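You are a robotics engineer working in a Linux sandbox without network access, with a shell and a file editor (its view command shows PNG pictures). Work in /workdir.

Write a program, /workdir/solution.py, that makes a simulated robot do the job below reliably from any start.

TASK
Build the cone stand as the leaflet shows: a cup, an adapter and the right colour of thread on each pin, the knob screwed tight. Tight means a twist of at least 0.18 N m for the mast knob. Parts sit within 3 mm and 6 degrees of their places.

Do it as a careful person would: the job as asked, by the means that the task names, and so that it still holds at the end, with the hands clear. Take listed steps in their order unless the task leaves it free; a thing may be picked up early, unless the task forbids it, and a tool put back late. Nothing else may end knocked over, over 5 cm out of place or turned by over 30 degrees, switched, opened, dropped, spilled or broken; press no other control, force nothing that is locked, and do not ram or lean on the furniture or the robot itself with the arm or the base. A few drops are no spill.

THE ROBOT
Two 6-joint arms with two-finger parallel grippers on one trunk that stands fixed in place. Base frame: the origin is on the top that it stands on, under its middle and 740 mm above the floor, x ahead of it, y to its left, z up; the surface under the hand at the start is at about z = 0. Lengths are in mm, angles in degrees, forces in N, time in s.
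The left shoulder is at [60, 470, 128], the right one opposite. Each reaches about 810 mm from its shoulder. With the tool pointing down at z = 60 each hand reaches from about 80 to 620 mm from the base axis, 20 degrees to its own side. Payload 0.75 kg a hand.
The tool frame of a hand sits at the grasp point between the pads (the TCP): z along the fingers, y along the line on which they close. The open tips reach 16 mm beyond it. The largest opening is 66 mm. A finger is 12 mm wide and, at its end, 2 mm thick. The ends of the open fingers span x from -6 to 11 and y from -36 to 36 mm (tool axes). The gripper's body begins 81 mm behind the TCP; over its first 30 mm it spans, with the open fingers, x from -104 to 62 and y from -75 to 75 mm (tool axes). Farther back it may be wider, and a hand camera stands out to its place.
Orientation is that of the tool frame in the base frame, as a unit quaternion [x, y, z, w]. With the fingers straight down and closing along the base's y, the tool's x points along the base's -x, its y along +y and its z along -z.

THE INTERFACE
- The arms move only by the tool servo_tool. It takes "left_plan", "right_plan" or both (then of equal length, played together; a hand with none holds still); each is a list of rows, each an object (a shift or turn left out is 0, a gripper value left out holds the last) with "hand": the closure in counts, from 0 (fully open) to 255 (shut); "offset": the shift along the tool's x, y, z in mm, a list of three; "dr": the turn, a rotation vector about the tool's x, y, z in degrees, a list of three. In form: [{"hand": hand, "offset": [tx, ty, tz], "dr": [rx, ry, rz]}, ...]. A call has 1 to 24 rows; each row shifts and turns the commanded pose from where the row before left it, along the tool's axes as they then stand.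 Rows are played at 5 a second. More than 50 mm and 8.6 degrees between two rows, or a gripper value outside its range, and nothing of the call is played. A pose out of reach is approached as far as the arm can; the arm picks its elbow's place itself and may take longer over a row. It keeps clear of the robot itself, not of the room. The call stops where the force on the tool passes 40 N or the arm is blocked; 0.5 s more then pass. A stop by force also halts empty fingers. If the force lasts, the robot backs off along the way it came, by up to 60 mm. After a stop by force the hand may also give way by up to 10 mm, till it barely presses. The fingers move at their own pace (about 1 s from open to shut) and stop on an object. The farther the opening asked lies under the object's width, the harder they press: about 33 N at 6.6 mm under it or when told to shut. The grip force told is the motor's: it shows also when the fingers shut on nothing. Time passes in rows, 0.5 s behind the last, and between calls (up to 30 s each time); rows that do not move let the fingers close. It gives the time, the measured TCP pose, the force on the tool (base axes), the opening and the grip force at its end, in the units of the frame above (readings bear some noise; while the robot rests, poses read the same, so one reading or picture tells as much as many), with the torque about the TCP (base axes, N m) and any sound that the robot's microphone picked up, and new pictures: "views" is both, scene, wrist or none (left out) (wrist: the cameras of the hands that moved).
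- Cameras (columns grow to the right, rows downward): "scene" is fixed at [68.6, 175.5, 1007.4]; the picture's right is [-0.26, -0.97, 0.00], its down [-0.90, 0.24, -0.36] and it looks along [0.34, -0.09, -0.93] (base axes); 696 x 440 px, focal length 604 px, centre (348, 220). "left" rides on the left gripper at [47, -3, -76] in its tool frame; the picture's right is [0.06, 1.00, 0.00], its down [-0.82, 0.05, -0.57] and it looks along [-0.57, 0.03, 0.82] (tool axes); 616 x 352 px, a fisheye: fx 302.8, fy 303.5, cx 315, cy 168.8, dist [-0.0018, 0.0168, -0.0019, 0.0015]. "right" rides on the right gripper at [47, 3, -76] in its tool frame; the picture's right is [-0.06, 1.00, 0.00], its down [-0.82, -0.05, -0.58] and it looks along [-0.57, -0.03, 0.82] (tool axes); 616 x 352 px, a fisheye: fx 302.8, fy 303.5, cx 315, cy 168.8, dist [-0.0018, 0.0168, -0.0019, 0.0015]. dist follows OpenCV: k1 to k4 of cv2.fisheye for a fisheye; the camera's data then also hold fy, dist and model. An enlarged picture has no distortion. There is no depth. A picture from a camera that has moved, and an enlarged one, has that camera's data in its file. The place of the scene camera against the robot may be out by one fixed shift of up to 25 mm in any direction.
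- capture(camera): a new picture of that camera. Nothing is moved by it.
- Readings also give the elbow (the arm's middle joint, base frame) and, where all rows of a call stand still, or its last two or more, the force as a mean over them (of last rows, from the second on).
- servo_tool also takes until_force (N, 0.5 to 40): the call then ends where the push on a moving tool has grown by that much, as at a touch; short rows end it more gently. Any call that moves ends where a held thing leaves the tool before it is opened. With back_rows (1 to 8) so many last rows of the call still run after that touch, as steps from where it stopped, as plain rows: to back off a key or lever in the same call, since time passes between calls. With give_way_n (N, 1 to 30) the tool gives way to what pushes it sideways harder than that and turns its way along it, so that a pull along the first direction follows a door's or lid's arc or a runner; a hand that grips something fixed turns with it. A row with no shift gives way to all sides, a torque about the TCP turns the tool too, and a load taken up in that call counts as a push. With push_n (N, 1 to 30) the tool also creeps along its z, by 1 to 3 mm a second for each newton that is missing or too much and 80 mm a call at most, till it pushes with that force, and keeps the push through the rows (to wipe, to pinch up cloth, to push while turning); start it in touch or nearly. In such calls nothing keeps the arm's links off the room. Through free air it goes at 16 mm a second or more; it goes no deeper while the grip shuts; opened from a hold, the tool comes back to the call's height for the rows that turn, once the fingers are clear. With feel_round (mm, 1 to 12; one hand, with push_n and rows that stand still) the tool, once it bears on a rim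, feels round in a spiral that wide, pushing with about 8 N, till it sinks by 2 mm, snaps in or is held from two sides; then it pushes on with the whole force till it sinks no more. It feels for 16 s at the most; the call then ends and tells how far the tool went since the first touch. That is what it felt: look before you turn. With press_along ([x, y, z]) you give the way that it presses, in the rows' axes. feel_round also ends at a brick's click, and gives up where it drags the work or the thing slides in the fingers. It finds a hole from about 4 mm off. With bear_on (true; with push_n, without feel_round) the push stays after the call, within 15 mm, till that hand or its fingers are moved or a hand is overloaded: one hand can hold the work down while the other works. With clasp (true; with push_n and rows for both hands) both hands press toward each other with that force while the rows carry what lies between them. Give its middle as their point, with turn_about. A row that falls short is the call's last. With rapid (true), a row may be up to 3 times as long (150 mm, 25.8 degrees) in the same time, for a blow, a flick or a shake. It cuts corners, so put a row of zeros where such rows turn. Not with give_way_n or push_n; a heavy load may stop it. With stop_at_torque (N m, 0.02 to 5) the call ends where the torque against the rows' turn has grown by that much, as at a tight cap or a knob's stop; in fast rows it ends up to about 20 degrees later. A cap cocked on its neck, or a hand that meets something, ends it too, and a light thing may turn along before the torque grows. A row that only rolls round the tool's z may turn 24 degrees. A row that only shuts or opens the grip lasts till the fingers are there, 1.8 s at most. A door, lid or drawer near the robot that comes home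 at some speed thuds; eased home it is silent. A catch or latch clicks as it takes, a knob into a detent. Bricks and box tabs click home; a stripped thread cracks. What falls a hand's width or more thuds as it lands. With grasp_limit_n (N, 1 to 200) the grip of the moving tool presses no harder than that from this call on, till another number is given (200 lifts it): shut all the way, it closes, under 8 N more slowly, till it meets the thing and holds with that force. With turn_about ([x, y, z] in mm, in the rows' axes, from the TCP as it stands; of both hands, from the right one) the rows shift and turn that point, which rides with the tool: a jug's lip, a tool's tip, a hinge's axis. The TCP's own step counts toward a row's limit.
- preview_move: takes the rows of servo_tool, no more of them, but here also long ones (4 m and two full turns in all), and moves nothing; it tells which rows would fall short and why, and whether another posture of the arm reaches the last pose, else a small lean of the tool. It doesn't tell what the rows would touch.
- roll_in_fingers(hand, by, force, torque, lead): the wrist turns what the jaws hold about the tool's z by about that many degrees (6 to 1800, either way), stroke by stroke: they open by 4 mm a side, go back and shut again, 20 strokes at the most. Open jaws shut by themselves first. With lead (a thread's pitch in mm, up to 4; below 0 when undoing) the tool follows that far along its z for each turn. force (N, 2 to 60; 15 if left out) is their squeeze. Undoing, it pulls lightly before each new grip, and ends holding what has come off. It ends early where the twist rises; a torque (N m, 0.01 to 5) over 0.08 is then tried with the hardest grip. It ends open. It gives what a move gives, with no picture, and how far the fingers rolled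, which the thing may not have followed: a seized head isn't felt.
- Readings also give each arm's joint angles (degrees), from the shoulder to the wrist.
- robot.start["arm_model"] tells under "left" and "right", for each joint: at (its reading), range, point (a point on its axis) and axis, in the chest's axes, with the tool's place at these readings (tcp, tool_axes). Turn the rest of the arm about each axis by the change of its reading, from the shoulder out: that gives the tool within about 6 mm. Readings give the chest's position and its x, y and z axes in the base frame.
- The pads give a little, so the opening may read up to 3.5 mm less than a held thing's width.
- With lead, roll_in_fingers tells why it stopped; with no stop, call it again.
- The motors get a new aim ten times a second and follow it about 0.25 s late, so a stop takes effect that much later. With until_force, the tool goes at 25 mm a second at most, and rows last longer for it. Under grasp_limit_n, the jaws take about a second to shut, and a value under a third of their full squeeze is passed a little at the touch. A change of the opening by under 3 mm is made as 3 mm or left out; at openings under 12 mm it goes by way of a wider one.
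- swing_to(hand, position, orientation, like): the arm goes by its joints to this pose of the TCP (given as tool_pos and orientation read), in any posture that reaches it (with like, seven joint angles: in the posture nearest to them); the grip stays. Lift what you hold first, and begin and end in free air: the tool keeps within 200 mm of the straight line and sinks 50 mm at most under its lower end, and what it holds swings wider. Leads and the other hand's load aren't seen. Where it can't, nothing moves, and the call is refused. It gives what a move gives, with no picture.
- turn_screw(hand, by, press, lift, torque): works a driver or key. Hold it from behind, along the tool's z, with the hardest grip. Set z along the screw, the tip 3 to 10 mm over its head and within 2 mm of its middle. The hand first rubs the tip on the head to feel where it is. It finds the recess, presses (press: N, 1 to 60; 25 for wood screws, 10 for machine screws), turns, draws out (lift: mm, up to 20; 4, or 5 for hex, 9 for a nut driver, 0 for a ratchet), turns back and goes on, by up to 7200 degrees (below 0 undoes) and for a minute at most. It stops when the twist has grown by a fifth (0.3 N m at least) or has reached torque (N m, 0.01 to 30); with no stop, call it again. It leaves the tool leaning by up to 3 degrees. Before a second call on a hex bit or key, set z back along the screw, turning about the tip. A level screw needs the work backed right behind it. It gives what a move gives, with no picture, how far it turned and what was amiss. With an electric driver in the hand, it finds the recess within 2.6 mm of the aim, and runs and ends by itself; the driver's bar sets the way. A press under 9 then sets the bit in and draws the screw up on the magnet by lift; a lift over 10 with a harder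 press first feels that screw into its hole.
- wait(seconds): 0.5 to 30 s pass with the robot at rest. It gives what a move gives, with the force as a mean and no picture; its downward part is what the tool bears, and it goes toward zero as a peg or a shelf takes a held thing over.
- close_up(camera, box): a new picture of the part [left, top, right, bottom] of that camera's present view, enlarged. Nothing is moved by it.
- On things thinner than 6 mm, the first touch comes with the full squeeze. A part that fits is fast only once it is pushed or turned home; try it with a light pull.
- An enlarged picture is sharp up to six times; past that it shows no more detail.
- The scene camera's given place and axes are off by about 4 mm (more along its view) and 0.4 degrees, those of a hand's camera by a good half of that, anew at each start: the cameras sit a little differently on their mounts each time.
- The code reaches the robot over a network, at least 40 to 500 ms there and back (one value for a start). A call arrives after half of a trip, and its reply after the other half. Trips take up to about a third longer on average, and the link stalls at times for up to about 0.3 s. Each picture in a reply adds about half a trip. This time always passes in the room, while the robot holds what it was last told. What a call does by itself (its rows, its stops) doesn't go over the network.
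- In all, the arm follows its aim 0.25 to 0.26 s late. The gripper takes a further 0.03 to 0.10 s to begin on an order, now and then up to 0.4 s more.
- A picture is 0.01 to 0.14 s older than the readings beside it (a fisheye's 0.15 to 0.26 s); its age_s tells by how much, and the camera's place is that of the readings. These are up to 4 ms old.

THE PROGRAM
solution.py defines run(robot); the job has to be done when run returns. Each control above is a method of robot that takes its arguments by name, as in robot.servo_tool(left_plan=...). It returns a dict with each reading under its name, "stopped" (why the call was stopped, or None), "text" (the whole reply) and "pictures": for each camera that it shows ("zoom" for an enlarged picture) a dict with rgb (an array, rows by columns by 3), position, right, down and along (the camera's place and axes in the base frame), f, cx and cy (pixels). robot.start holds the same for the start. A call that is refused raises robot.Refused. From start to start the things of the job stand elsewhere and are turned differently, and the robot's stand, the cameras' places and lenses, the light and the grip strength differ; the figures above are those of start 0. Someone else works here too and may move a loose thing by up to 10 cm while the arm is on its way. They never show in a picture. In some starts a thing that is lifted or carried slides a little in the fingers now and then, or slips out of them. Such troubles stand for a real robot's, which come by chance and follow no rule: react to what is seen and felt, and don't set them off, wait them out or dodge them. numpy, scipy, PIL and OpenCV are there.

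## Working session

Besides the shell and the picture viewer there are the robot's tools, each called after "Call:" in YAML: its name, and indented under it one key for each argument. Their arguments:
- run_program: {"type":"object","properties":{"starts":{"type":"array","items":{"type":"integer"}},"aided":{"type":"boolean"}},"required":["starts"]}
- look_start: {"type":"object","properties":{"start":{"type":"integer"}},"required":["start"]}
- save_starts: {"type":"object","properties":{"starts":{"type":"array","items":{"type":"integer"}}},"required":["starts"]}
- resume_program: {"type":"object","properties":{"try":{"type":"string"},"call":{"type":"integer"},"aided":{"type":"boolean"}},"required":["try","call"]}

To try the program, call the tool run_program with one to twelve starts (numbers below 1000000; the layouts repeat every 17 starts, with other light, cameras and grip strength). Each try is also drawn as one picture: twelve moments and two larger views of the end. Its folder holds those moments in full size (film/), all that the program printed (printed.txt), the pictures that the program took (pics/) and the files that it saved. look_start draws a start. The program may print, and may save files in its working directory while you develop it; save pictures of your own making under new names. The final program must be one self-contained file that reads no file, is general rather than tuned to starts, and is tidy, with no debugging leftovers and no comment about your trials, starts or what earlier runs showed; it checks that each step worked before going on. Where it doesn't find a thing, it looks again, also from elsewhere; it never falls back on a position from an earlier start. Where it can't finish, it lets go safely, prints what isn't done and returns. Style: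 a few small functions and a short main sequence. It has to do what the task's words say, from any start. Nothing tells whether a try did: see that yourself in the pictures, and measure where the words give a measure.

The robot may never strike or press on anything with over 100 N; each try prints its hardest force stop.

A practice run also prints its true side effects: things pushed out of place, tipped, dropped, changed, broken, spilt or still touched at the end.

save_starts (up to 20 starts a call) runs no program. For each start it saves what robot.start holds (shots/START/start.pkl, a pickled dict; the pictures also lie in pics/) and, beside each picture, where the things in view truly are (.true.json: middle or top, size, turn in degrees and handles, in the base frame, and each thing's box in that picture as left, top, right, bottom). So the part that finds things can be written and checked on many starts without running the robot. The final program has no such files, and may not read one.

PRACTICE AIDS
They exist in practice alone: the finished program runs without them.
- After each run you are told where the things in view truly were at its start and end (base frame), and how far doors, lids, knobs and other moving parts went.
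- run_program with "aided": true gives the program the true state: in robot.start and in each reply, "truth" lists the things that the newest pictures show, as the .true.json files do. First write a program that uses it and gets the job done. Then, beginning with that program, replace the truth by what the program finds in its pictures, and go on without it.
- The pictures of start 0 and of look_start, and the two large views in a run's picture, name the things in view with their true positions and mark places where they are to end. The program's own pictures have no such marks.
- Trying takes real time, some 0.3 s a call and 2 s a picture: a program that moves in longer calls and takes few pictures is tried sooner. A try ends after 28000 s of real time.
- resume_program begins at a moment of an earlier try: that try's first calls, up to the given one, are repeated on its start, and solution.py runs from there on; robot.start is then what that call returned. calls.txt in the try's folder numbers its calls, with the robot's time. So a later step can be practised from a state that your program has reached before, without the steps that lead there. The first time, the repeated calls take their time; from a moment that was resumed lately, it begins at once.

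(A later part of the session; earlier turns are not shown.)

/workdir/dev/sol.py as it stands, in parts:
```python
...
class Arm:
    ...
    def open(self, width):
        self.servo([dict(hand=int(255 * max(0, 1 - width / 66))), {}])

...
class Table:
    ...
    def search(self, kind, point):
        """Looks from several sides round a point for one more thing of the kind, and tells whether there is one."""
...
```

```bash
cd /workdir; for s in 131 132 137 138; do echo == $s; grep -n -B4 -A6 "did not get\|within reach\|did not stay" runs/031_start$s/log.txt | cut -c1-220 | head -70; done
```

```text
== 131
74-115 snap fitted=3
75-115 plan kind=cup side=left cost=15.67 grasp=[ -2.08   0.    17.82   0.   170.     0.  ] start=[407.64 397.16   8.37   0.6   -0.78  75.  ] end=[390.13  -2.28  21.    -0.    -0.   -58.5 ]
76-119   fit sight cup score=0.84 tries=2 moved=[-0.43  0.13 -0.7  -0.92  0.21 -0.  ]
77-124 shut miss=[ 0.09  0.28 -0.17  0.15  0.02 -0.24] width=0.20 force=0.10
78:124 TROUBLE what=the fingers did not get the cup
79-135 detect kind=cup place=[434.  315.   16.5] score=0.93 middle=[432.2  314.13  13.32] z=[-0.01  0.01  1.  ] clear=-0.57
80-135 refound kind=cup middle=[432.2  314.13  13.32] z=[-0.01  0.01  1.  ]
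81-135 plan kind=cup side=left cost=16.15 grasp=[ -2.08   0.    17.82   0.   170.     0.  ] start=[432.27 314.08   7.82  -0.33  -0.85 -30.01] end=[390.13  -2.28  21.    -0.    -0.   -58.5 ]
82-138   fit sight cup score=0.87 tries=2 moved=[ 0.04  0.2  -0.14  0.45  0.53  0.  ]
83-144 shut miss=[ 1.35 -0.75  0.27 -0.18 -0.43  0.04] width=50.20 force=8.20
84-147   fit gauge cup score=0.81 tries=2 moved=[ 0.12 -0.12 -0.47 -0.06 -0.03 -0.01]
--
140-292   fit sight adapter score=0.89 tries=2 moved=[-0.02  0.12  0.02  0.18 -0.23  0.01]
141-296 shut miss=[ 0.05  0.69 -0.47 -0.01 -0.   -0.13] width=19.80 force=13.10
142-299   fit gauge adapter score=0.78 tries=10 moved=[-0.92 -0.19  0.63 -0.06  0.54  0.36]
143-305   fit sight adapter score=0.89 tries=2 moved=[ 0.56  0.28  0.01  0.35 -0.12 -0.37]
144:305 TROUBLE what=the adapter cannot be brought within reach
145-307 plan kind=adapter side=left cost=15.77 grasp=[-9.  0. 10.  0. 90.  0.] start=[158.53  73.39  12.47  38.51  91.51 -33.57] end=[157.43  72.68  12.35  37.88  91.45 -33.51]
146-311   fit sight adapter score=0.89 tries=2 moved=[ 0.02 -0.06 -0.03  0.17 -0.06 -0.01]
147-318 shut miss=[-0.43  0.27  1.24 -0.17 -0.14  0.13] width=20.00 force=13.00
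148-321   fit gauge adapter score=0.78 tries=10 moved=[-0.27 -0.08  0.46 -0.08 -0.13  0.23]
149-327   fit sight adapter score=0.89 tries=2 moved=[ 0.27  0.26 -0.68  0.8  -0.15 -0.27]
150-327 plan kind=adapter side=left cost=16.21 grasp=[-9.  0. 10.  0. 90.  0.] start=[157.26  73.03  12.45  38.73  91.45 -33.11] end=[157.43  72.68  12.35  37.88  91.45 -33.51]
--
215-498 shut miss=[ 1.06  0.07  1.05  0.2  -0.09 -0.  ] width=35.30 force=13.10
216-501   fit gauge green cone score=0.22 tries=10 moved=[ 4.46 -1.41  0.77  1.27  4.76 -0.15]
217-501   fit gauge green cone score=0.25 tries=10 moved=[-14.75  -0.5   -1.84   1.14 -17.95   0.2 ]
218-507   fit sight green cone score=0.32 tries=10 moved=[ 0.82  1.21 -6.89 -0.66  0.18 -0.56]
219:507 TROUBLE what=a part did not stay where it was put
220-516 detect kind=green cone place=[173.  -57.   36.7] score=0.95 middle=[172.24 -56.57  34.38] z=[ 0. -0.  1.] clear=0.63
221-516 refound kind=green cone middle=[172.24 -56.57  34.38] z=[ 0. -0.  1.]
222-516 plan kind=green cone side=left cost=0.06 grasp=[ -0.   0.  50.   0. 180.   0.] start=[172.16 -56.55   0.68  -0.06   0.15 -71.85] end=[388.83  59.77  24.    -0.     0.   -58.46]
223-519   fit sight green cone score=0.91 tries=2 moved=[-0.25  1.34  0.28  0.92  0.26 -0.01]
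224-523 shut miss=[-0.06 -1.3   0.3  -0.19 -0.03  0.  ] width=35.30 force=12.50
225-526   fit gauge green cone score=0.63 tries=10 moved=[-1.78  0.01  0.32 -0.14 -1.26  0.07]
== 132
36-40 snap fitted=0
37-40 plan kind=cup side=left cost=11.71 grasp=[ -0.   0.  18.   0. 180.   0.] start=[397.92 343.21   7.73   0.37  -0.8   29.97] end=[367.92 252.75  21.     0.     0.   -31.07]
38-44   fit sight cup score=0.91 tries=2 moved=[-0.36  0.67  0.56 -0.38  0.27 -0.  ]
39-48 shut miss=[-0.02  0.46  1.67  0.11 -0.13  0.11] width=3.00 force=10.20
40:48 TROUBLE what=the fingers did not get the cup
41-58 detect kind=cup place=[386.  363.   16.5] score=0.86 middle=[383.   362.39  15.  ] z=[-0.02  0.    1.  ] clear=1.09
42-58 refound kind=cup middle=[383.   362.39  15.  ] z=[-0.02  0.    1.  ]
43-58 plan kind=cup side=left cost=9.13 grasp=[ -0.   0.  18.   0. 180.   0.] start=[383.08 362.38   9.5    0.33  -0.88 -60.  ] end=[367.92 252.75  21.     0.     0.   -31.07]
44-61   fit sight cup score=0.91 tries=2 moved=[ 0.86  0.68 -1.19  0.12  0.68  0.  ]
45-65 shut miss=[ 0.05  0.15 -0.46  0.15 -0.02  0.11] width=50.20 force=9.40
46-68   fit gauge cup score=0.71 tries=10 moved=[-0.44  0.58  0.25 -0.17 -1.12 -0.01]
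== 137
72-112 snap fitted=3
73-112 plan kind=cup side=left cost=10.27 grasp=[ -0.   0.  18.   0. 180.   0.] start=[479.67 430.47   8.86   0.76  -1.54  74.99] end=[366.72  32.86  21.     0.    -0.   -60.38]
74-116   fit sight cup score=0.90 tries=2 moved=[-0.2   0.14 -1.18 -1.45  0.83  0.  ]
75-120 shut miss=[ 0.4  -0.16  0.42  0.04 -0.2  -0.02] width=0.00 force=7.00
76:120 TROUBLE what=the fingers did not get the cup
77-131 detect kind=cup place=[404.  369.   16.5] score=0.94 middle=[402.82 367.72  12.75] z=[0. 0. 1.] clear=-0.81
78-131 refound kind=cup middle=[402.82 367.72  12.75] z=[0. 0. 1.]
79-131 plan kind=cup side=left cost=12.25 grasp=[ -0.   0.  18.   0. 180.   0.] start=[402.82 367.71   7.25  -0.13   0.   -15.02] end=[366.72  32.86  21.     0.    -0.   -60.38]
80-134   fit sight cup score=0.91 tries=2 moved=[-0.74  0.26  0.55  0.08 -0.14  0.  ]
81-138 shut miss=[-0.09  0.4   0.06  0.08  0.18 -0.07] width=48.80 force=10.10
82-141   fit gauge cup score=0.80 tries=10 moved=[ 1.25 -0.08  0.08  0.22  0.32  0.  ]
== 138
52-62 snap fitted=1
53-62 plan kind=cup side=left cost=11.80 grasp=[ -0.   0.  18.   0. 180.   0.] start=[480.43 347.02   8.03   0.19  -1.3   44.99] end=[368.33 195.24  21.     0.    -0.   -45.78]
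54-65   fit sight cup score=0.90 tries=2 moved=[ 0.05  0.46  0.39 -0.53  0.96  0.  ]
55-70 shut miss=[ 0.61 -0.04  0.51 -0.08 -0.28  0.25] width=0.00 force=0.00
56:70 TROUBLE what=the fingers did not get the cup
57-80 detect kind=cup place=[416.  369.   16.5] score=0.88 middle=[413.98 369.02  13.36] z=[-0.02  0.    1.  ] clear=-0.57
58-80 refound kind=cup middle=[413.98 369.02  13.36] z=[-0.02  0.    1.  ]
59-80 plan kind=cup side=left cost=11.89 grasp=[ -0.   0.  18.   0. 180.   0.] start=[414.07 369.01   7.86   0.23  -0.95 -45.03] end=[368.33 195.24  21.     0.    -0.   -45.78]
60-83   fit sight cup score=0.91 tries=2 moved=[ 0.18  0.04  0.12  0.07  0.83 -0.  ]
61-88 shut miss=[0.12 0.67 0.23 0.1  0.04 0.16] width=49.00 force=10.50
62-91   fit gauge cup score=0.75 tries=10 moved=[-0.09  0.22  0.37 -0.52 -0.53 -0.01]
```

```bash
cd /workdir; sed -n 108,175p runs/031_start131/log.txt | grep -v "trimmed\|dipped\|lowered\|seated" | cut -c1-200; echo; sed -n 205,222p runs/031_start131/log.txt | cut -c1-200
```

```text
209   fit gauge adapter score=0.88 tries=2 moved=[-0.9  -0.09  0.55  0.1  -0.05 -0.04]
210   fit aim base score=0.90 tries=2 moved=[-0.15  0.09  0.    0.   -0.    0.01]
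221 snap fitted=6
221 plan kind=adapter side=left cost=8.40 grasp=[ -0.   0.  19.   0. 180.   0.] start=[256.72 388.51   8.3    0.52   1.51 -61.81] end=[388.22  59.4   24.     0.     0.   -58.48]
224   fit sight adapter score=0.88 tries=2 moved=[-0.36 -0.25  0.4  -1.4  -1.06 -0.18]
229 shut miss=[ 0.59 -0.91 -0.57 -0.14 -0.23  0.18] width=19.80 force=12.10
231   [servo_tool stopped: stopped in row 4 (left hand): the held thing left the tool; the commanded pose is now the measured one]
231 TROUBLE what=a move was stopped: stopped in row 4 (left hand): the held thing left the tool; the commanded pose is now the measured one
241 detect kind=adapter place=[275.  357.   28.7] score=0.81 middle=[280.67 354.21  18.21] z=[ 0.49 -0.86 -0.13] clear=0.21
241 refound kind=adapter middle=[280.67 354.21  18.21] z=[ 0.49 -0.86 -0.13]
241 plan kind=adapter side=left cost=15.94 grasp=[-9.  0. 10.  0. 90.  0.] start=[272.02 369.8   20.66  50.68  87.7  -45.28] end=[157.43  72.68  12.35  37.88  91.45 -33.51]
244   fit sight adapter score=0.66 tries=10 moved=[-0.21  0.16 -0.04 -0.06  0.15 -0.37]
248 shut miss=[-0.3  -0.84 -0.08 -0.13  0.12  0.15] width=19.80 force=12.60
251   fit gauge adapter score=0.82 tries=2 moved=[-0.46 -0.19  0.41 -0.06 -0.4  -0.61]
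257   fit sight adapter score=0.89 tries=2 moved=[ 0.48  0.46  0.3   0.52  0.17 -0.02]
257 plan kind=adapter side=left cost=15.37 grasp=[-9.  0. 10.  0. 90.  0.] start=[157.96  73.31  12.74  38.11  91.74 -33.26] end=[157.43  72.68  12.35  37.88  91.45 -33.51]
260   fit sight adapter score=0.89 tries=2 moved=[-0.29 -0.07  0.13  0.28 -0.19 -0.03]
264 shut miss=[-0.25  0.21  1.31  0.02 -0.02  0.05] width=20.00 force=12.70
267   fit gauge adapter score=0.83 tries=2 moved=[ 0.71 -0.08  0.4  -0.07  0.37  0.17]
273   fit sight adapter score=0.89 tries=2 moved=[ 0.48  0.52  0.45  0.8  -0.04 -0.12]
273 plan kind=adapter side=left cost=15.72 grasp=[-9.  0. 10.  0. 90.  0.] start=[157.37  72.99  12.56  38.44  91.51 -33.38] end=[157.43  72.68  12.35  37.88  91.45 -33.51]
276   fit sight adapter score=0.89 tries=2 moved=[ 0.04 -0.11  0.12  0.18 -0.03 -0.02]
280 shut miss=[-0.32 -0.2  -0.83 -0.15  0.12 -0.02] width=19.80 force=12.90
283   fit gauge adapter score=0.78 tries=10 moved=[-1.02 -0.13  0.34 -0.05 -0.16 -0.59]
289   fit sight adapter score=0.89 tries=2 moved=[ 0.18  0.41  0.66  0.54  0.16 -0.11]
289 plan kind=adapter side=left cost=15.31 grasp=[-9.  0. 10.  0. 90.  0.] start=[157.87  73.28  12.84  38.38  91.77 -33.36] end=[157.43  72.68  12.35  37.88  91.45 -33.51]
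292   fit sight adapter score=0.89 tries=2 moved=[-0.02  0.12  0.02  0.18 -0.23  0.01]
296 shut miss=[ 0.05  0.69 -0.47 -0.01 -0.   -0.13] width=19.80 force=13.10
299   fit gauge adapter score=0.78 tries=10 moved=[-0.92 -0.19  0.63 -0.06  0.54  0.36]
305   fit sight adapter score=0.89 tries=2 moved=[ 0.56  0.28  0.01  0.35 -0.12 -0.37]
305 TROUBLE what=the adapter cannot be brought within reach
307 plan kind=adapter side=left cost=15.77 grasp=[-9.  0. 10.  0. 90.  0.] start=[158.53  73.39  12.47  38.51  91.51 -33.57] end=[157.43  72.68  12.35  37.88  91.45 -33.51]
311   fit sight adapter score=0.89 tries=2 moved=[ 0.02 -0.06 -0.03  0.17 -0.06 -0.01]
318 shut miss=[-0.43  0.27  1.24 -0.17 -0.14  0.13] width=20.00 force=13.00
321   fit gauge adapter score=0.78 tries=10 moved=[-0.27 -0.08  0.46 -0.08 -0.13  0.23]
327   fit sight adapter score=0.89 tries=2 moved=[ 0.27  0.26 -0.68  0.8  -0.15 -0.27]
327 plan kind=adapter side=left cost=16.21 grasp=[-9.  0. 10.  0. 90.  0.] start=[157.26  73.03  12.45  38.73  91.45 -33.11] end=[157.43  72.68  12.35  37.88  91.45 -33.51]
330   fit sight adapter score=0.89 tries=2 moved=[ 0.19  0.13  0.09  0.28 -0.21 -0.06]
335 shut miss=[-0.26 -0.82  1.64 -0.12  0.01 -0.03] width=20.00 force=13.00
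338   fit gauge adapter score=0.84 tries=2 moved=[ 0.   -0.07  0.13 -0.07 -0.01  0.04]
344   fit sight adapter score=0.89 tries=2 moved=[ 0.25  0.38  0.54  0.58 -0.41 -0.08]
344 plan kind=adapter side=left cost=91.12 grasp=[-12.29   0.    18.6    0.   125.     0.  ] start=[156.43  72.74  12.88  38.45  91.48 -33.09] end=[169.92  59.92  -0.3    0.     0.   -45.  ]
347   fit sight adapter score=0.91 tries=2 moved=[ 0.24  0.02 -0.89 -1.13 -1.02 -0.03]
352 shut miss=[ 0.18  0.13 -0.51 -0.15 -0.01  0.17] width=19.80 force=12.30
356   fit gauge adapter score=0.81 tries=4 moved=[ 1.47 -0.06 -0.09 -0.15  3.01 -0.08]
362   fit sight adapter score=0.91 tries=2 moved=[ 1.56 -0.33 -0.   -1.01 -1.38 -0.21]
362 plan kind=adapter side=left cost=7.89 grasp=[ -0.   0.  19.   0. 180.   0.] start=[171.2   59.16   0.54  -0.55  -1.69 -45.16] end=[388.22  59.4   24.     0.     0.   -58.48]
366   fit sight adapter score=0.91 tries=2 moved=[-0.29 -0.18  0.25  0.94  1.1   0.4 ]
369 shut miss=[ 0.47 -0.64  1.28  0.07  0.05  0.03] width=19.80 force=12.90
372   fit gauge adapter score=0.84 tries=2 moved=[-0.34 -0.11  0.8   0.05  0.2   0.06]
373   fit aim base score=0.92 tries=2 moved=[ 0.04  0.31 -0.   -0.    0.   -0.01]
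386 snap fitted=7
386 plan kind=adapter side=left cost=13.65 grasp=[ -1.56   0.    18.86   0.   170.     0.  ] start=[325.01 390.13   8.29   0.7   -0.76  59.37] end=[389.88  -2.27  24.    -0.     0.   -58.49]
390   fit sight adapter score=0.80 tries=10 moved=[-0.71  0.   -0.5  -0.91  0.33  0.05]
397 shut miss=[-0.6   0.13  0.31  0.02  0.16  0.14] width=20.50 force=13.00
401   fit gauge adapter score=0.72 tries=10 moved=[-0.02 -0.08 -0.58 -0.16 -0.23  0.09]

472   fit aim base score=0.96 tries=2 moved=[ 0.56  0.46 -0.    0.    0.    0.06]
483 trimmed at=[ 0.84 -0.03 55.55] steps=[0.19 0.05]
484 dipped at=[-0.7   1.7  -6.25] force=[ 0.6 -0.8 -0.8]
485 lowered level=38 at=[-0.71 -0.26 36.37] force=[ 1.  -0.7 -0.4]
486 lowered level=-1 at=[0.62 0.52 0.52] force=[ 0.7 -0.6  0.5]
490   fit seated yellow cone score=0.90 tries=2 moved=[ 1.    0.57  1.01 -0.02 -0.25  0.2 ]
490 seated? kind=yellow cone miss=[ 1.    0.57  1.01 -0.02 -0.25  0.2 ]
490 snap fitted=10
490 plan kind=green cone side=right cost=0.02 grasp=[ -0.   0.  50.   0. 180.   0.] start=[ 388.3  -203.78    8.16   -0.06    0.02   43.21] end=[170. -60.   0.   0.   0.  75.]
494   fit sight green cone score=0.87 tries=2 moved=[-1.32 -0.67  0.62 -0.39  0.54 -0.15]
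498 shut miss=[ 1.06  0.07  1.05  0.2  -0.09 -0.  ] width=35.30 force=13.10
501   fit gauge green cone score=0.22 tries=10 moved=[ 4.46 -1.41  0.77  1.27  4.76 -0.15]
501   fit gauge green cone score=0.25 tries=10 moved=[-14.75  -0.5   -1.84   1.14 -17.95   0.2 ]
507   fit sight green cone score=0.32 tries=10 moved=[ 0.82  1.21 -6.89 -0.66  0.18 -0.56]
507 TROUBLE what=a part did not stay where it was put
516 detect kind=green cone place=[173.  -57.   36.7] score=0.95 middle=[172.24 -56.57  34.38] z=[ 0. -0.  1.] clear=0.63
516 refound kind=green cone middle=[172.24 -56.57  34.38] z=[ 0. -0.  1.]
516 plan kind=green cone side=left cost=0.06 grasp=[ -0.   0.  50.   0. 180.   0.] start=[172.16 -56.55   0.68  -0.06   0.15 -71.85] end=[388.83  59.77  24.    -0.     0.   -58.46]
```

```bash
cd /workdir; for s in 132 133 134 135 136 137 138 140 141 143; do echo == $s; awk '/plan kind=knob/{f=1} f' runs/031_start$s/log.txt | grep "plan\|trimmed\|dipped\|deeper\|seated?\|TROUBLE\|witness" | head -14 | cut -c1-150; done
```

```text
== 132
449 plan kind=knob side=left cost=7.44 grasp=[ -1.74   0.    19.85   0.   170.     0.  ] start=[ 247.81 -102.49    7.69   -0.11   -2.51  -30.31] end=[
466   fit witness knob score=0.55 tries=20 moved=[ 0.24  0.92 -0.63 -0.43 -0.64  0.05]
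480 trimmed at=[-2.87 -1.83 13.49] steps=[ 0.23 -0.63]
481 dipped at=[-1.34  0.42 -3.4 ] force=[-0.8  1.6 -0.8]
485 seated? kind=knob miss=[-0.88 -1.04  5.01 -1.21 -0.19 -0.05]
== 133
449 plan kind=knob side=right cost=10.55 grasp=[ 10.   0.  10.  -0. -90.  -0.] start=[199.11  48.41  11.72   3.39 -86.72   3.77] end=[164.34   5.66  1
467 plan kind=knob side=right cost=19.83 grasp=[ -8.19   0.    15.74   0.   125.     0.  ] start=[163.58   7.52  11.76  35.44  85.65 -34.8 ] end=[250.
486 plan kind=knob side=left cost=2.05 grasp=[ -0.   0.  20.   0. 180.   0.] start=[249.56   4.49   9.15  -0.06   0.13 -74.71] end=[375.88 154.13 200.
502   fit witness knob score=0.64 tries=20 moved=[ 0.17  0.46 -0.18  0.    0.16 -0.  ]
506 trimmed at=[-0.67 -0.36 12.49] steps=[ 0.05 -0.02]
507 dipped at=[-0.18  0.6  -3.04] force=[-0.5  1.9  1. ]
511 seated? kind=knob miss=[ 0.01 -0.03  4.76  0.48  0.02  0.01]
== 134
431 plan kind=knob side=left cost=7.27 grasp=[ -3.42   0.    19.4    0.   160.     0.  ] start=[212.19 -89.43   7.55   1.28   0.33  -0.86] end=[377.42
448   fit witness knob score=0.67 tries=20 moved=[ 1.58 -0.01 -1.55  0.36  1.88 -0.06]
456 trimmed at=[-0.58 -0.77 13.54] steps=[-0.05 -0.06]
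457 dipped at=[0.88 1.22 0.02] force=[-0.8  0.6  2.4]
458 deeper at=[ 2.87  1.49 -2.37] force=[-0.8  0.   5.8]
467 TROUBLE what=the knob is not on its seat
499 plan kind=knob side=left cost=5.31 grasp=[ -3.42   0.    19.4    0.   160.     0.  ] start=[254.6   53.52  25.95 -23.49  26.75  88.16] end=[377.42
504 TROUBLE what=the knob is not where it was
549 plan kind=knob side=left cost=114.45 grasp=[-13.11   0.    19.18   0.   125.     0.  ] start=[ 364.88  129.87   29.74  125.88   -4.48 -126.09] end
554 TROUBLE what=the knob is not where it was
638 plan kind=knob side=right cost=16.20 grasp=[-8.19  0.    4.26  0.   55.    0.  ] start=[  77.63 -342.     27.66 -140.51   93.35   22.78] end=[164.
642 TROUBLE what=the knob is not where it was
655 plan kind=knob side=right cost=19.90 grasp=[   5.74    0.     18.19   -0.   -145.     -0.  ] start=[ 554.   -190.58   64.51  -22.02   17.18 -108.6
660 TROUBLE what=the knob is not where it was
== 135
406 plan kind=knob side=left cost=3.29 grasp=[ -0.   0.  20.   0. 180.   0.] start=[230.92  -4.08   7.92   2.49   0.1  -44.24] end=[385.28 160.39 200.
421   fit witness knob score=0.54 tries=20 moved=[ 1.33 -0.29 -0.73  0.73  1.42 -0.01]
431 trimmed at=[-0.75 -0.37 13.05] steps=[ 0.07 -0.01]
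432 dipped at=[ 1.97  1.84 -0.47] force=[-0.1 -0.8  4.6]
433 deeper at=[ 3.04  2.87 -0.37] force=[ 1.1  0.1 11.9]
438   fit witness knob score=0.59 tries=20 moved=[ 0.7   0.04 -0.4   0.31  0.03  0.01]
448 trimmed at=[-0.07 -0.09 11.03] steps=[-0.    0.07]
449 dipped at=[-0.44  1.13  0.68] force=[-2.8  3.5 -1.9]
450 deeper at=[ 2.63  3.94 -0.17] force=[-0.7  0.6  8.9]
455   fit witness knob score=0.66 tries=20 moved=[ 0.61  0.03 -0.11 -0.4  -0.14  0.  ]
465 trimmed at=[-0.68 -0.5  12.33] steps=[ 0.03 -0.05]
466 dipped at=[ 0.89  0.65 -3.19] force=[ 0.2 -1.2  2.5]
470 seated? kind=knob miss=[-0.09 -0.13  5.04 -0.3  -0.48 -0.04]
== 136
422 plan kind=knob side=left cost=6.60 grasp=[ -1.74   0.    19.85   0.   170.     0.  ] start=[306.54 -72.71   8.1    0.1   -2.16 -15.08] end=[383.62
442   fit witness knob score=0.67 tries=20 moved=[ 0.67  0.83 -1.21  0.19  0.38 -0.02]
457 trimmed at=[-0.16 -1.05 13.18] steps=[-0.15 -0.03]
458 dipped at=[ 0.4   0.14 -3.13] force=[-0.5 -0.4  1.5]
462 seated? kind=knob miss=[-0.62 -0.29  5.23 -1.3   0.29 -0.03]
== 137
478 plan kind=knob side=left cost=10.13 grasp=[ -3.42   0.    19.4    0.   160.     0.  ] start=[ 285.49 -106.94    7.8     0.69   -1.85  -30.91] end=
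494   fit witness knob score=0.61 tries=20 moved=[ 0.92 -0.28 -1.53 -0.54  0.23  0.09]
496 trimmed at=[-0.29 -0.4  12.72] steps=[-0.01  0.06]
497 dipped at=[ 0.41  0.72 -3.17] force=[-0.1  0.2 -0.2]
501 seated? kind=knob miss=[ 0.55 -1.43  5.32 -1.09 -0.27 -0.07]
912 TROUBLE what=the knob does not get tight
== 138
477 plan kind=knob side=left cost=6.91 grasp=[ -1.74   0.    19.85   0.   170.     0.  ] start=[255.3  -96.68   7.73   1.94   0.66 -90.87] end=[367.93
491   fit witness knob score=0.70 tries=20 moved=[ 0.84  0.15 -0.51  0.59  0.66 -0.04]
496 trimmed at=[-0.69 -0.93 13.69] steps=[-0.03 -0.07]
497 dipped at=[ 0.18  0.72 -3.45] force=[ 0.8 -1.6  3.8]
501 seated? kind=knob miss=[-0.39 -0.38  5.15 -1.39 -0.35  0.11]
== 140
428 plan kind=knob side=left cost=8.59 grasp=[ -3.42   0.    19.4    0.   160.     0.  ] start=[ 197.9  -103.04    6.81   -0.13    2.21    0.1 ] end=[
449   fit witness knob score=0.57 tries=20 moved=[ 1.76  1.43 -1.64  1.73  1.87 -0.29]
457 trimmed at=[-0.25 -0.5  13.46] steps=[-0.04  0.08]
458 dipped at=[1.98 0.5  0.06] force=[ 1.4 -1.3  4. ]
459 deeper at=[ 3.32  0.98 -1.97] force=[-0.1 -0.1  7.3]
464   fit witness knob score=0.61 tries=20 moved=[ 0.71  1.33 -0.18  0.09  0.24 -0.03]
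478 trimmed at=[-0.3  -0.02 11.88] steps=[0.05 0.11]
479 dipped at=[ 0.27  1.34 -3.38] force=[-0.7  1.   1. ]
483 seated? kind=knob miss=[-1.71 -0.17  6.08 -0.43 -0.07 -0.11]
== 141
475 plan kind=knob side=left cost=4.32 grasp=[ -0.   0.  20.   0. 180.   0.] start=[ 248.7   -60.89    7.83    2.16    1.07 -135.66] end=[380.14 153.2
491   fit witness knob score=0.60 tries=20 moved=[ 0.71  0.78 -0.94  0.77 -0.19  0.01]
506 trimmed at=[-0.46  0.01 13.84] steps=[0.09 0.15]
507 dipped at=[ 1.28  1.42 -0.28] force=[0.1 0.1 5.4]
508 deeper at=[ 2.62  2.98 -0.18] force=[ 0.6 -0.7 12.5]
513   fit witness knob score=0.70 tries=20 moved=[ 0.37  0.72 -0.42 -0.22 -0.52 -0.01]
530 trimmed at=[-0.47  0.1  12.1 ] steps=[0.1  0.08]
531 dipped at=[ 0.08  0.27 -0.3 ] force=[ 0.7 -0.5  5.7]
532 deeper at=[ 1.11  1.52 -0.33] force=[ 0.3 -0.4 11.7]
537   fit witness knob score=0.67 tries=20 moved=[ 0.11  0.64 -0.17 -0.1   0.02  0.  ]
558 trimmed at=[ 0.4   1.11 12.85] steps=[0.13 0.46]
559 dipped at=[ 0.24  0.98 -3.02] force=[-1.   0.9 -0.3]
563 seated? kind=knob miss=[-0.81  0.46  4.73 -0.64 -0.14  0.12]
== 143
459 plan kind=knob side=left cost=5.22 grasp=[ -0.   0.  20.   0. 180.   0.] start=[ 263.25    0.08    7.22    2.99    0.78 -152.  ] end=[378.6  149.3
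474   fit witness knob score=0.65 tries=20 moved=[ 0.34  0.62 -0.02  1.24  0.2   0.01]
493 trimmed at=[-0.84 -0.43 13.51] steps=[ 0.07 -0.01]
494 dipped at=[0.3  0.52 0.2 ] force=[-2.4  3.1  1.2]
495 deeper at=[2.6  1.24 0.  ] force=[ 0.1 -0.4  8.6]
500   fit witness knob score=0.66 tries=20 moved=[ 0.68  0.62 -0.03  0.21  1.2   0.01]
514 trimmed at=[-0.89 -0.54 13.01] steps=[ 0.06 -0.07]
515 dipped at=[1.38 1.79 0.11] force=[ 1.4 -2.1  5.7]
516 deeper at=[ 1.84  2.16 -0.19] force=[ 0.5 -0.9  9.6]
521   fit witness knob score=0.66 tries=20 moved=[ 0.75  0.6  -0.07  0.68  0.24  0.  ]
541 trimmed at=[-2.16 -1.08 15.07] steps=[ 0.19 -0.29]
542 dipped at=[ 0.03  0.31 -3.15] force=[-0.9  0.8 -0.5]
546 seated? kind=knob miss=[-0.79 -0.61  2.79  2.44 -1.15  0.09]
```

```bash
cd /workdir/dev; cat > t42.py <<'E'
import glob,re,collections
rows=collections.defaultdict(list)
for f in sorted(glob.glob('/workdir/runs/0[23]*/log.txt')):
    kind=None;last=None
    for l in open(f):
        m=re.search(r'plan kind=(\w+)( cone)?',l)
        if m: kind='cone' if m.group(2) else m.group(1)
        m=re.search(r'(dipped|deeper) at=\[([^\]]*)\]',l)
        if m:
            v=[float(x) for x in m.group(2).split()]
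            if m.group(1)=='deeper': rows[kind].append((f.split('/')[-2],last,v))
            last=v
for k,v in rows.items():
    print(k)
    for r in v: print('  ',r)
E
python3 t42.py; cat t36.py; grep -c "left the tool" ../runs/031*/log.txt ../runs/028*/log.txt | grep -v ":0"
```

```text
cup
   ('028_start114', [-1.04, 0.11, -0.25], [-0.8, -0.43, -10.86])
   ('028_start117', [2.03, 0.48, 4.66], [1.8, 0.35, -4.56])
   ('028_start119', [-0.24, -0.23, -0.23], [-0.79, 0.17, -6.35])
   ('031_start132', [-0.06, 0.49, -0.26], [-0.55, 0.02, -6.54])
   ('031_start135', [1.63, -0.31, -1.61], [0.9, 0.19, -9.35])
   ('031_start138', [-1.82, 0.32, -0.1], [-0.79, 0.28, -3.87])
   ('031_start142', [0.43, 0.26, -1.63], [-0.34, 0.34, -6.47])
   ('031_start143', [-1.43, -0.43, -1.51], [-0.5, 0.06, -5.2])
knob
   ('028_start115', [0.68, 1.62, 0.76], [0.4, 1.06, -1.73])
   ('028_start116', [-0.15, 0.91, 0.75], [0.11, 1.15, 0.56])
   ('028_start116', [0.34, 0.6, -0.37], [1.2, 1.19, -0.59])
   ('028_start116', [0.69, -0.1, -0.15], [1.3, 0.59, 0.26])
   ('028_start116', [-0.47, -0.81, 0.1], [0.14, -0.02, 0.1])
   ('028_start116', [0.68, 0.26, 0.33], [1.89, 1.06, -0.06])
   ('028_start122', [0.88, 0.91, -0.52], [1.9, 1.57, -4.66])
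   ('029_start117', [0.69, 1.2, 0.22], [2.02, 2.35, 0.06])
   ('029_start117', [3.24, 1.84, 0.51], [3.09, 1.66, 0.42])
   ('029_start117', [-2.47, -2.12, 5.72], [-0.7, -0.79, -0.18])
   ('029_start117', [-0.35, -0.41, -0.23], [-0.8, -0.82, -3.36])
   ('030_start117', [-0.8, 0.38, 1.01], [1.34, 1.56, 0.34])
   ('030_start117', [-0.64, -0.09, -1.11], [1.44, 0.84, -3.19])
   ('031_start134', [0.88, 1.22, 0.02], [2.87, 1.49, -2.37])
   ('031_start135', [1.97, 1.84, -0.47], [3.04, 2.87, -0.37])
   ('031_start135', [-0.44, 1.13, 0.68], [2.63, 3.94, -0.17])
   ('031_start140', [1.98, 0.5, 0.06], [3.32, 0.98, -1.97])
   ('031_start141', [1.28, 1.42, -0.28], [2.62, 2.98, -0.18])
   ('031_start141', [0.08, 0.27, -0.3], [1.11, 1.52, -0.33])
   ('031_start143', [0.3, 0.52, 0.2], [2.6, 1.24, 0.0])
   ('031_start143', [1.38, 1.79, 0.11], [1.84, 2.16, -0.19])
adapter
   ('028_start117', [0.75, 0.29, 2.12], [0.57, -0.04, -6.0])
   ('028_start117', [-1.13, 0.15, 0.2], [-0.35, 0.02, -9.23])
   ('031_start135', [-0.7, 0.02, -1.82], [-0.28, 0.17, -7.24])
   ('031_start136', [-0.27, 0.2, -0.79], [-0.58, 0.67, -6.99])
   ('031_start142', [-0.84, 0.29, -1.09], [-0.94, 0.3, -4.66])
bar
   ('028_start117', [0.62, 0.68, 2.38], [3.11, 2.56, 2.29])
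   ('028_start117', [0.39, 0.14, 1.97], [2.38, 0.31, 1.95])
   ('028_start118', [0.02, 0.31, 0.9], [0.43, -0.01, 0.77])
   ('028_start121', [-0.53, -0.09, 0.54], [0.63, 0.98, 0.4])
   ('028_start121', [0.63, 0.18, -0.1], [1.02, 1.13, -0.13])
   ('028_start121', [-0.45, -0.32, 10.89], [1.61, 1.23, 10.7])
   ('028_start124', [1.14, 0.59, 1.02], [1.23, 1.51, 0.94])
   ('028_start124', [1.52, 1.06, 1.49], [2.73, 2.25, 1.29])
   ('029_start117', [0.93, 0.58, 0.52], [2.85, 1.69, 0.33])
   ('029_start117', [-0.13, -0.59, -2.02], [0.94, -0.16, -5.81])
   ('030_start117', [-0.45, -0.56, -0.0], [-0.13, -0.33, -0.1])
   ('031_start131', [1.3, 1.02, 0.79], [3.05, 2.66, 0.68])
   ('031_start137', [0.53, 1.27, 0.07], [1.27, 2.07, -0.03])
mast
   ('028_start119', [0.51, -1.93, -0.05], [1.0, -2.04, 0.0])
   ('028_start119', [0.77, -1.15, 0.73], [1.16, -1.33, 0.92])
   ('028_start119', [1.38, -0.56, 0.26], [1.62, -0.8, 0.21])
   ('028_start119', [0.65, -0.22, 0.84], [1.19, -0.77, 0.91])
   ('028_start119', [0.65, -0.57, 1.14], [1.47, -0.88, 1.24])
   ('028_start119', [1.08, -0.41, -0.25], [1.35, -0.48, -0.23])
   ('028_start121', [0.3, -1.65, 0.36], [2.64, -2.76, 0.19])
   ('028_start121', [1.38, -0.25, 0.45], [2.13, -1.55, 0.32])
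   ('028_start121', [0.58, -0.15, -0.08], [1.14, -0.82, 0.13])
   ('028_start121', [-0.21, -0.23, -1.05], [0.62, -0.75, -1.06])
   ('028_start121', [0.6, -0.55, -1.07], [0.91, -0.77, -1.05])
   ('028_start121', [-0.29, -0.55, 0.52], [0.39, -0.83, 0.29])
   ('028_start126', [1.69, -0.41, -0.0], [2.75, -1.01, 0.06])
   ('028_start126', [0.54, 0.18, 0.21], [1.6, -1.09, 0.23])
   ('028_start126', [0.89, -0.12, 0.93], [1.31, -0.65, 1.17])
   ('028_start126', [0.28, -0.14, 0.71], [1.12, -0.53, 0.65])
   ('028_start126', [-0.26, 0.16, -0.67], [0.26, -0.26, -0.62])
   ('028_start126', [0.57, -2.11, 0.46], [1.31, -2.47, 0.6])
cone
   ('031_start132', [0.01, -0.15, -1.59], [-0.72, -0.84, -9.63])
   ('031_start142', [-1.27, -0.17, -1.46], [0.19, -0.22, -6.95])
from t25 import *
LOG=[]
def fake_pick(T,plan):
    a=plan.arm; LOG.append('%s%.0f(t%.0f)'%(a.side[0],plan.cost,np.degrees(np.arctan2(plan.grasp[0,2],-plan.grasp[2,2])))); a.load=plan.thing
def fake_down(T,arm,place): arm.load.pose=place; T.forget(arm.load); T.loose.insert(0,arm.load); arm.load=None
sol.pick,sol.set_down=fake_pick,fake_down
for run in RUNS[int(sys.argv[1])::2]:
    T=state(run,0); t0=time.process_time(); s=''
    for kind,x,z,m in STEPS:
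        LOG.clear()
        try: fetch(T,kind,T.base.pose@shift(x,0,z),m-z+HOVER)
        except Trouble as e: LOG.append('TROUBLE '+str(e))
        T.forget(T.left.load); T.left.load=None; T.fitted.append(Thing(kind,T.base.pose@shift(x,0,z)))
        if len(LOG)>1 or kind in(MAST,BAR,KNOB) or float(LOG[0][1:].split('(')[0])>20: s+=' %s:%s'%(kind.name[:3],'>'.join(LOG))
    print(run[-3:],'L%d'%(int(run[-3:])%17),'%.0fs'%(time.process_time()-t0),s,flush=True)
../runs/031_start131/log.txt:2
../runs/031_start137/log.txt:9
../runs/031_start142/log.txt:4
../runs/031_start143/log.txt:2
../runs/028_start116/log.txt:4
../runs/028_start121/log.txt:5
../runs/028_start122/log.txt:1
../runs/028_start124/log.txt:4
../runs/028_start129/log.txt:6
```

```bash
cd /workdir; awk '/plan kind=knob/{f=1} f' runs/031_start137/log.txt | grep "stopped\|tightened\|stroke\|TROUBLE\|head" | cut -c1-260 | head -70; grep -h "tightened" runs/031_start1{32,33,35,36,38,40,41,43}/log.txt | cut -c1-250
```

```text
516 stroke Tq=0.04 w=25.30
523 stroke Tq=0.07 w=25.30
531 stroke Tq=0.09 w=25.30
539 stroke Tq=0.05 w=25.30
546 stroke Tq=0.06 w=25.30
554 stroke Tq=0.07 w=25.10
563   [servo_tool stopped: stopped in row 19 (left hand): the torque grew by the amount asked; the commanded pose is now the measured one]
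589   [servo_tool stopped: stopped in row 2 (left hand): the held thing left the tool; the commanded pose is now the measured one]
589 tightened most=0.14 twists=[ 0.16  0.16  0.11  0.1   0.14  0.16  0.07  0.1  -0.    0.09  0.1  -0.05] friction=0.06 heard=None
604   [servo_tool stopped: stopped in row 5 (left hand): the held thing left the tool; the commanded pose is now the measured one]
629   [servo_tool stopped: stopped in row 2 (left hand): the held thing left the tool; the commanded pose is now the measured one]
629 tightened most=0.11 twists=[-0.    0.06  0.14  0.09  0.1   0.1   0.11  0.11  0.02  0.1  -0.06] friction=0.06 heard=None
644   [servo_tool stopped: stopped in row 6 (left hand): the held thing left the tool; the commanded pose is now the measured one]
661 tightened most=0.03 twists=[ 0.07  0.11 -0.04] friction=0.06 heard=None
675   [servo_tool stopped: stopped in row 5 (left hand): the held thing left the tool; the commanded pose is now the measured one]
698 tightened most=0.10 twists=[ 0.11 -0.02  0.07  0.09  0.13  0.14  0.16  0.04 -0.06] friction=0.06 heard=None
712   [servo_tool stopped: stopped in row 5 (left hand): the held thing left the tool; the commanded pose is now the measured one]
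731 tightened most=0.03 twists=[ 0.01  0.14 -0.06 -0.01 -0.  ] friction=0.06 heard=None
745   [servo_tool stopped: stopped in row 5 (left hand): the held thing left the tool; the commanded pose is now the measured one]
765 tightened most=0.06 twists=[ 0.09  0.12  0.06  0.03  0.06 -0.  ] friction=0.06 heard=None
779   [servo_tool stopped: stopped in row 5 (left hand): the held thing left the tool; the commanded pose is now the measured one]
799 tightened most=0.03 twists=[ 0.07 -0.02  0.13 -0.03  0.03 -0.03] friction=0.06 heard=None
813   [servo_tool stopped: stopped in row 3 (left hand): the torque grew by the amount asked; the commanded pose is now the measured one]
835 tightened most=0.06 twists=[ 0.14  0.03  0.15 -0.04  0.1  -0.01  0.07  0.05] friction=0.06 heard=None
849   [servo_tool stopped: stopped in row 3 (left hand): the torque grew by the amount asked; the commanded pose is now the measured one]
872   [servo_tool stopped: stopped in row 2 (left hand): the held thing left the tool; the commanded pose is now the measured one]
872 tightened most=0.08 twists=[ 0.03  0.11  0.07  0.11  0.07  0.11 -0.04  0.07 -0.04] friction=0.06 heard=None
887   [servo_tool stopped: stopped in row 3 (left hand): the torque grew by the amount asked; the commanded pose is now the measured one]
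912 tightened most=0.10 twists=[ 0.04  0.08  0.11  0.07  0.15  0.12  0.11 -0.02  0.05  0.18 -0.07] friction=0.06 heard=None
912 TROUBLE what=the knob does not get tight
944   [servo_tool stopped: stopped in row 3 (left hand): the torque grew by the amount asked; the commanded pose is now the measured one]
970 tightened most=0.14 twists=[ 0.11  0.11  0.05  0.07  0.13  0.13  0.19  0.16  0.14  0.05  0.12 -0.03] friction=0.04 heard=None
978   [servo_tool stopped: stopped in row 3 (left hand): the torque grew by the amount asked; the commanded pose is now the measured one]
1006 tightened most=0.27 twists=[0.16 0.16 0.14 0.14 0.1  0.07 0.13 0.24 0.21 0.24 0.24 0.25 0.27 0.2  0.22 0.3  0.26 0.29 0.25 0.32] friction=0.04 heard=None
1019   fit check_head bar score=0.90 tries=2 moved=[ 1.27 -0.06  0.69  0.14  0.26 -0.24]
1019   fit check_head knob score=0.61 tries=10 moved=[-0.04  0.1  -1.12 -0.01  0.01 -0.  ]
1019 head score=0.61 lift=-0.12 skew=-0.24
596 tightened most=0.24 twists=[ 0.09  0.04  0.06  0.1   0.1   0.15  0.11  0.12  0.15  0.15  0.17  0.18  0.18  0.2   0.13  0.17  0.2   0.21  0.23  0.23  0.26  0.2   0.27  0.24  0.21  0.22  0.16  0.1   0.16 -0.02  0.11 -0.05] friction=0.06 heard=None
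633 tightened most=0.27 twists=[0.11 0.11 0.16 0.18 0.16 0.14 0.15 0.12 0.14 0.23 0.16 0.19 0.19 0.27 0.22 0.24 0.18 0.24 0.17 0.25 0.22 0.22 0.19 0.14 0.11 0.13 0.22 0.21 0.25 0.26 0.35 0.25 0.27 0.19 0.27 0.24] friction=0.06 heard=None
575 tightened most=0.23 twists=[0.13 0.13 0.14 0.13 0.15 0.16 0.19 0.18 0.18 0.25 0.19 0.26 0.21 0.24 0.24 0.25 0.15 0.21 0.14 0.05 0.14 0.23 0.08 0.18 0.05] friction=0.06 heard=None
576 tightened most=0.26 twists=[0.08 0.11 0.14 0.13 0.16 0.18 0.15 0.19 0.22 0.18 0.24 0.2  0.21 0.12 0.17 0.21 0.22 0.24 0.22 0.21 0.23 0.26 0.25 0.23 0.27 0.28 0.26 0.24 0.28 0.22 0.21 0.18 0.04 0.17 0.19 0.26] friction=0.06 heard=None
611 tightened most=0.28 twists=[0.13 0.21 0.19 0.12 0.13 0.08 0.09 0.11 0.12 0.12 0.12 0.12 0.14 0.14 0.12 0.14 0.15 0.17 0.22 0.17 0.2  0.21 0.26 0.22 0.23 0.25 0.22 0.25 0.27 0.31 0.29 0.33] friction=0.04 heard=None
589 tightened most=0.22 twists=[0.17 0.12 0.17 0.16 0.18 0.15 0.2  0.2  0.23 0.18 0.14 0.18 0.13 0.09 0.17 0.2  0.18 0.22 0.24 0.25 0.24 0.21 0.15 0.03 0.1  0.14 0.14] friction=0.05 heard=None
655 tightened most=0.28 twists=[0.16 0.19 0.18 0.2  0.21 0.22 0.23 0.21 0.24 0.24 0.26 0.3  0.3  0.33] friction=0.06 heard=None
650 tightened most=0.27 twists=[0.17 0.16 0.18 0.2  0.2  0.19 0.21 0.21 0.22 0.22 0.23 0.28 0.3  0.31 0.29] friction=0.04 heard=None
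```

```bash
cd /workdir; ls runs/031_start137; grep -il "torque\|tight" runs/031_start137/*.txt; tail -30 runs/031_start137/printed.txt | cut -c1-300; cat dev/t25.py
```

```text
calls.txt
film
film.png
log.txt
pics
printed.txt
rec.pkl
snap_112.pkl
snap_152.pkl
snap_170.pkl
snap_192.pkl
snap_215.pkl
snap_248.pkl
snap_314.pkl
snap_342.pkl
snap_365.pkl
snap_399.pkl
snap_40.pkl
snap_427.pkl
snap_478.pkl
snap_65.pkl
snap_89.pkl
solution.py
runs/031_start137/log.txt
from sv import *
import sol; sol.note=lambda *a,**k: None
def state(run,k):
    T,V,tr,S=bench(run); T.loose=[Thing(KINDS[n],p) for n,p in pickle.load(open(f'/tmp/loose_{run}.pkl','rb'))]
    T.fixtures+=[Thing(RESTS[t.shape],t.pose) for t in T.loose if t.shape in RESTS]
    for kind,x,z,m in STEPS[:k]:
        T.forget(T.find(kind)); T.fitted.append(Thing(kind,T.base.pose@shift(x,0,z)))
    return T
def fake_pick(T,plan):
    a=plan.arm; q=np.degrees(a.joints(plan.start@plan.grasp)); tool=plan.start@plan.grasp
    print('   ',a.side,'cost %.1f'%plan.cost,'grasp',plan.grasp[:3,3],'%.0f'%np.degrees(np.arctan2(plan.grasp[0,2],-plan.grasp[2,2])),'roll %.0f'%np.degrees(np.arcsin(tool[2,1])),'q',q.round(),'end',plan.end[:3,3],plan.end[:3,2]); a.load=plan.thing
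def fake_down(T,arm,place): arm.load.pose=place; arm.load=None
sol.pick,sol.set_down=fake_pick,fake_down
if __name__=='__main__':
  for run in RUNS:
    for k in 8,10:
        T=state(run,k); kind,x,z,m=STEPS[k]; th=T.find(kind)
        if th.pose[2,2]>.98: continue
        print(run,kind.name,th.middle,th.pose[:3,2]); t0=time.process_time()
        try: fetch(T,kind,T.base.pose@shift(x,0,z),m-z+HOVER)
        except Trouble as e: print('    TROUBLE',e)
        print('    cpu %.1f'%(time.process_time()-t0))
```

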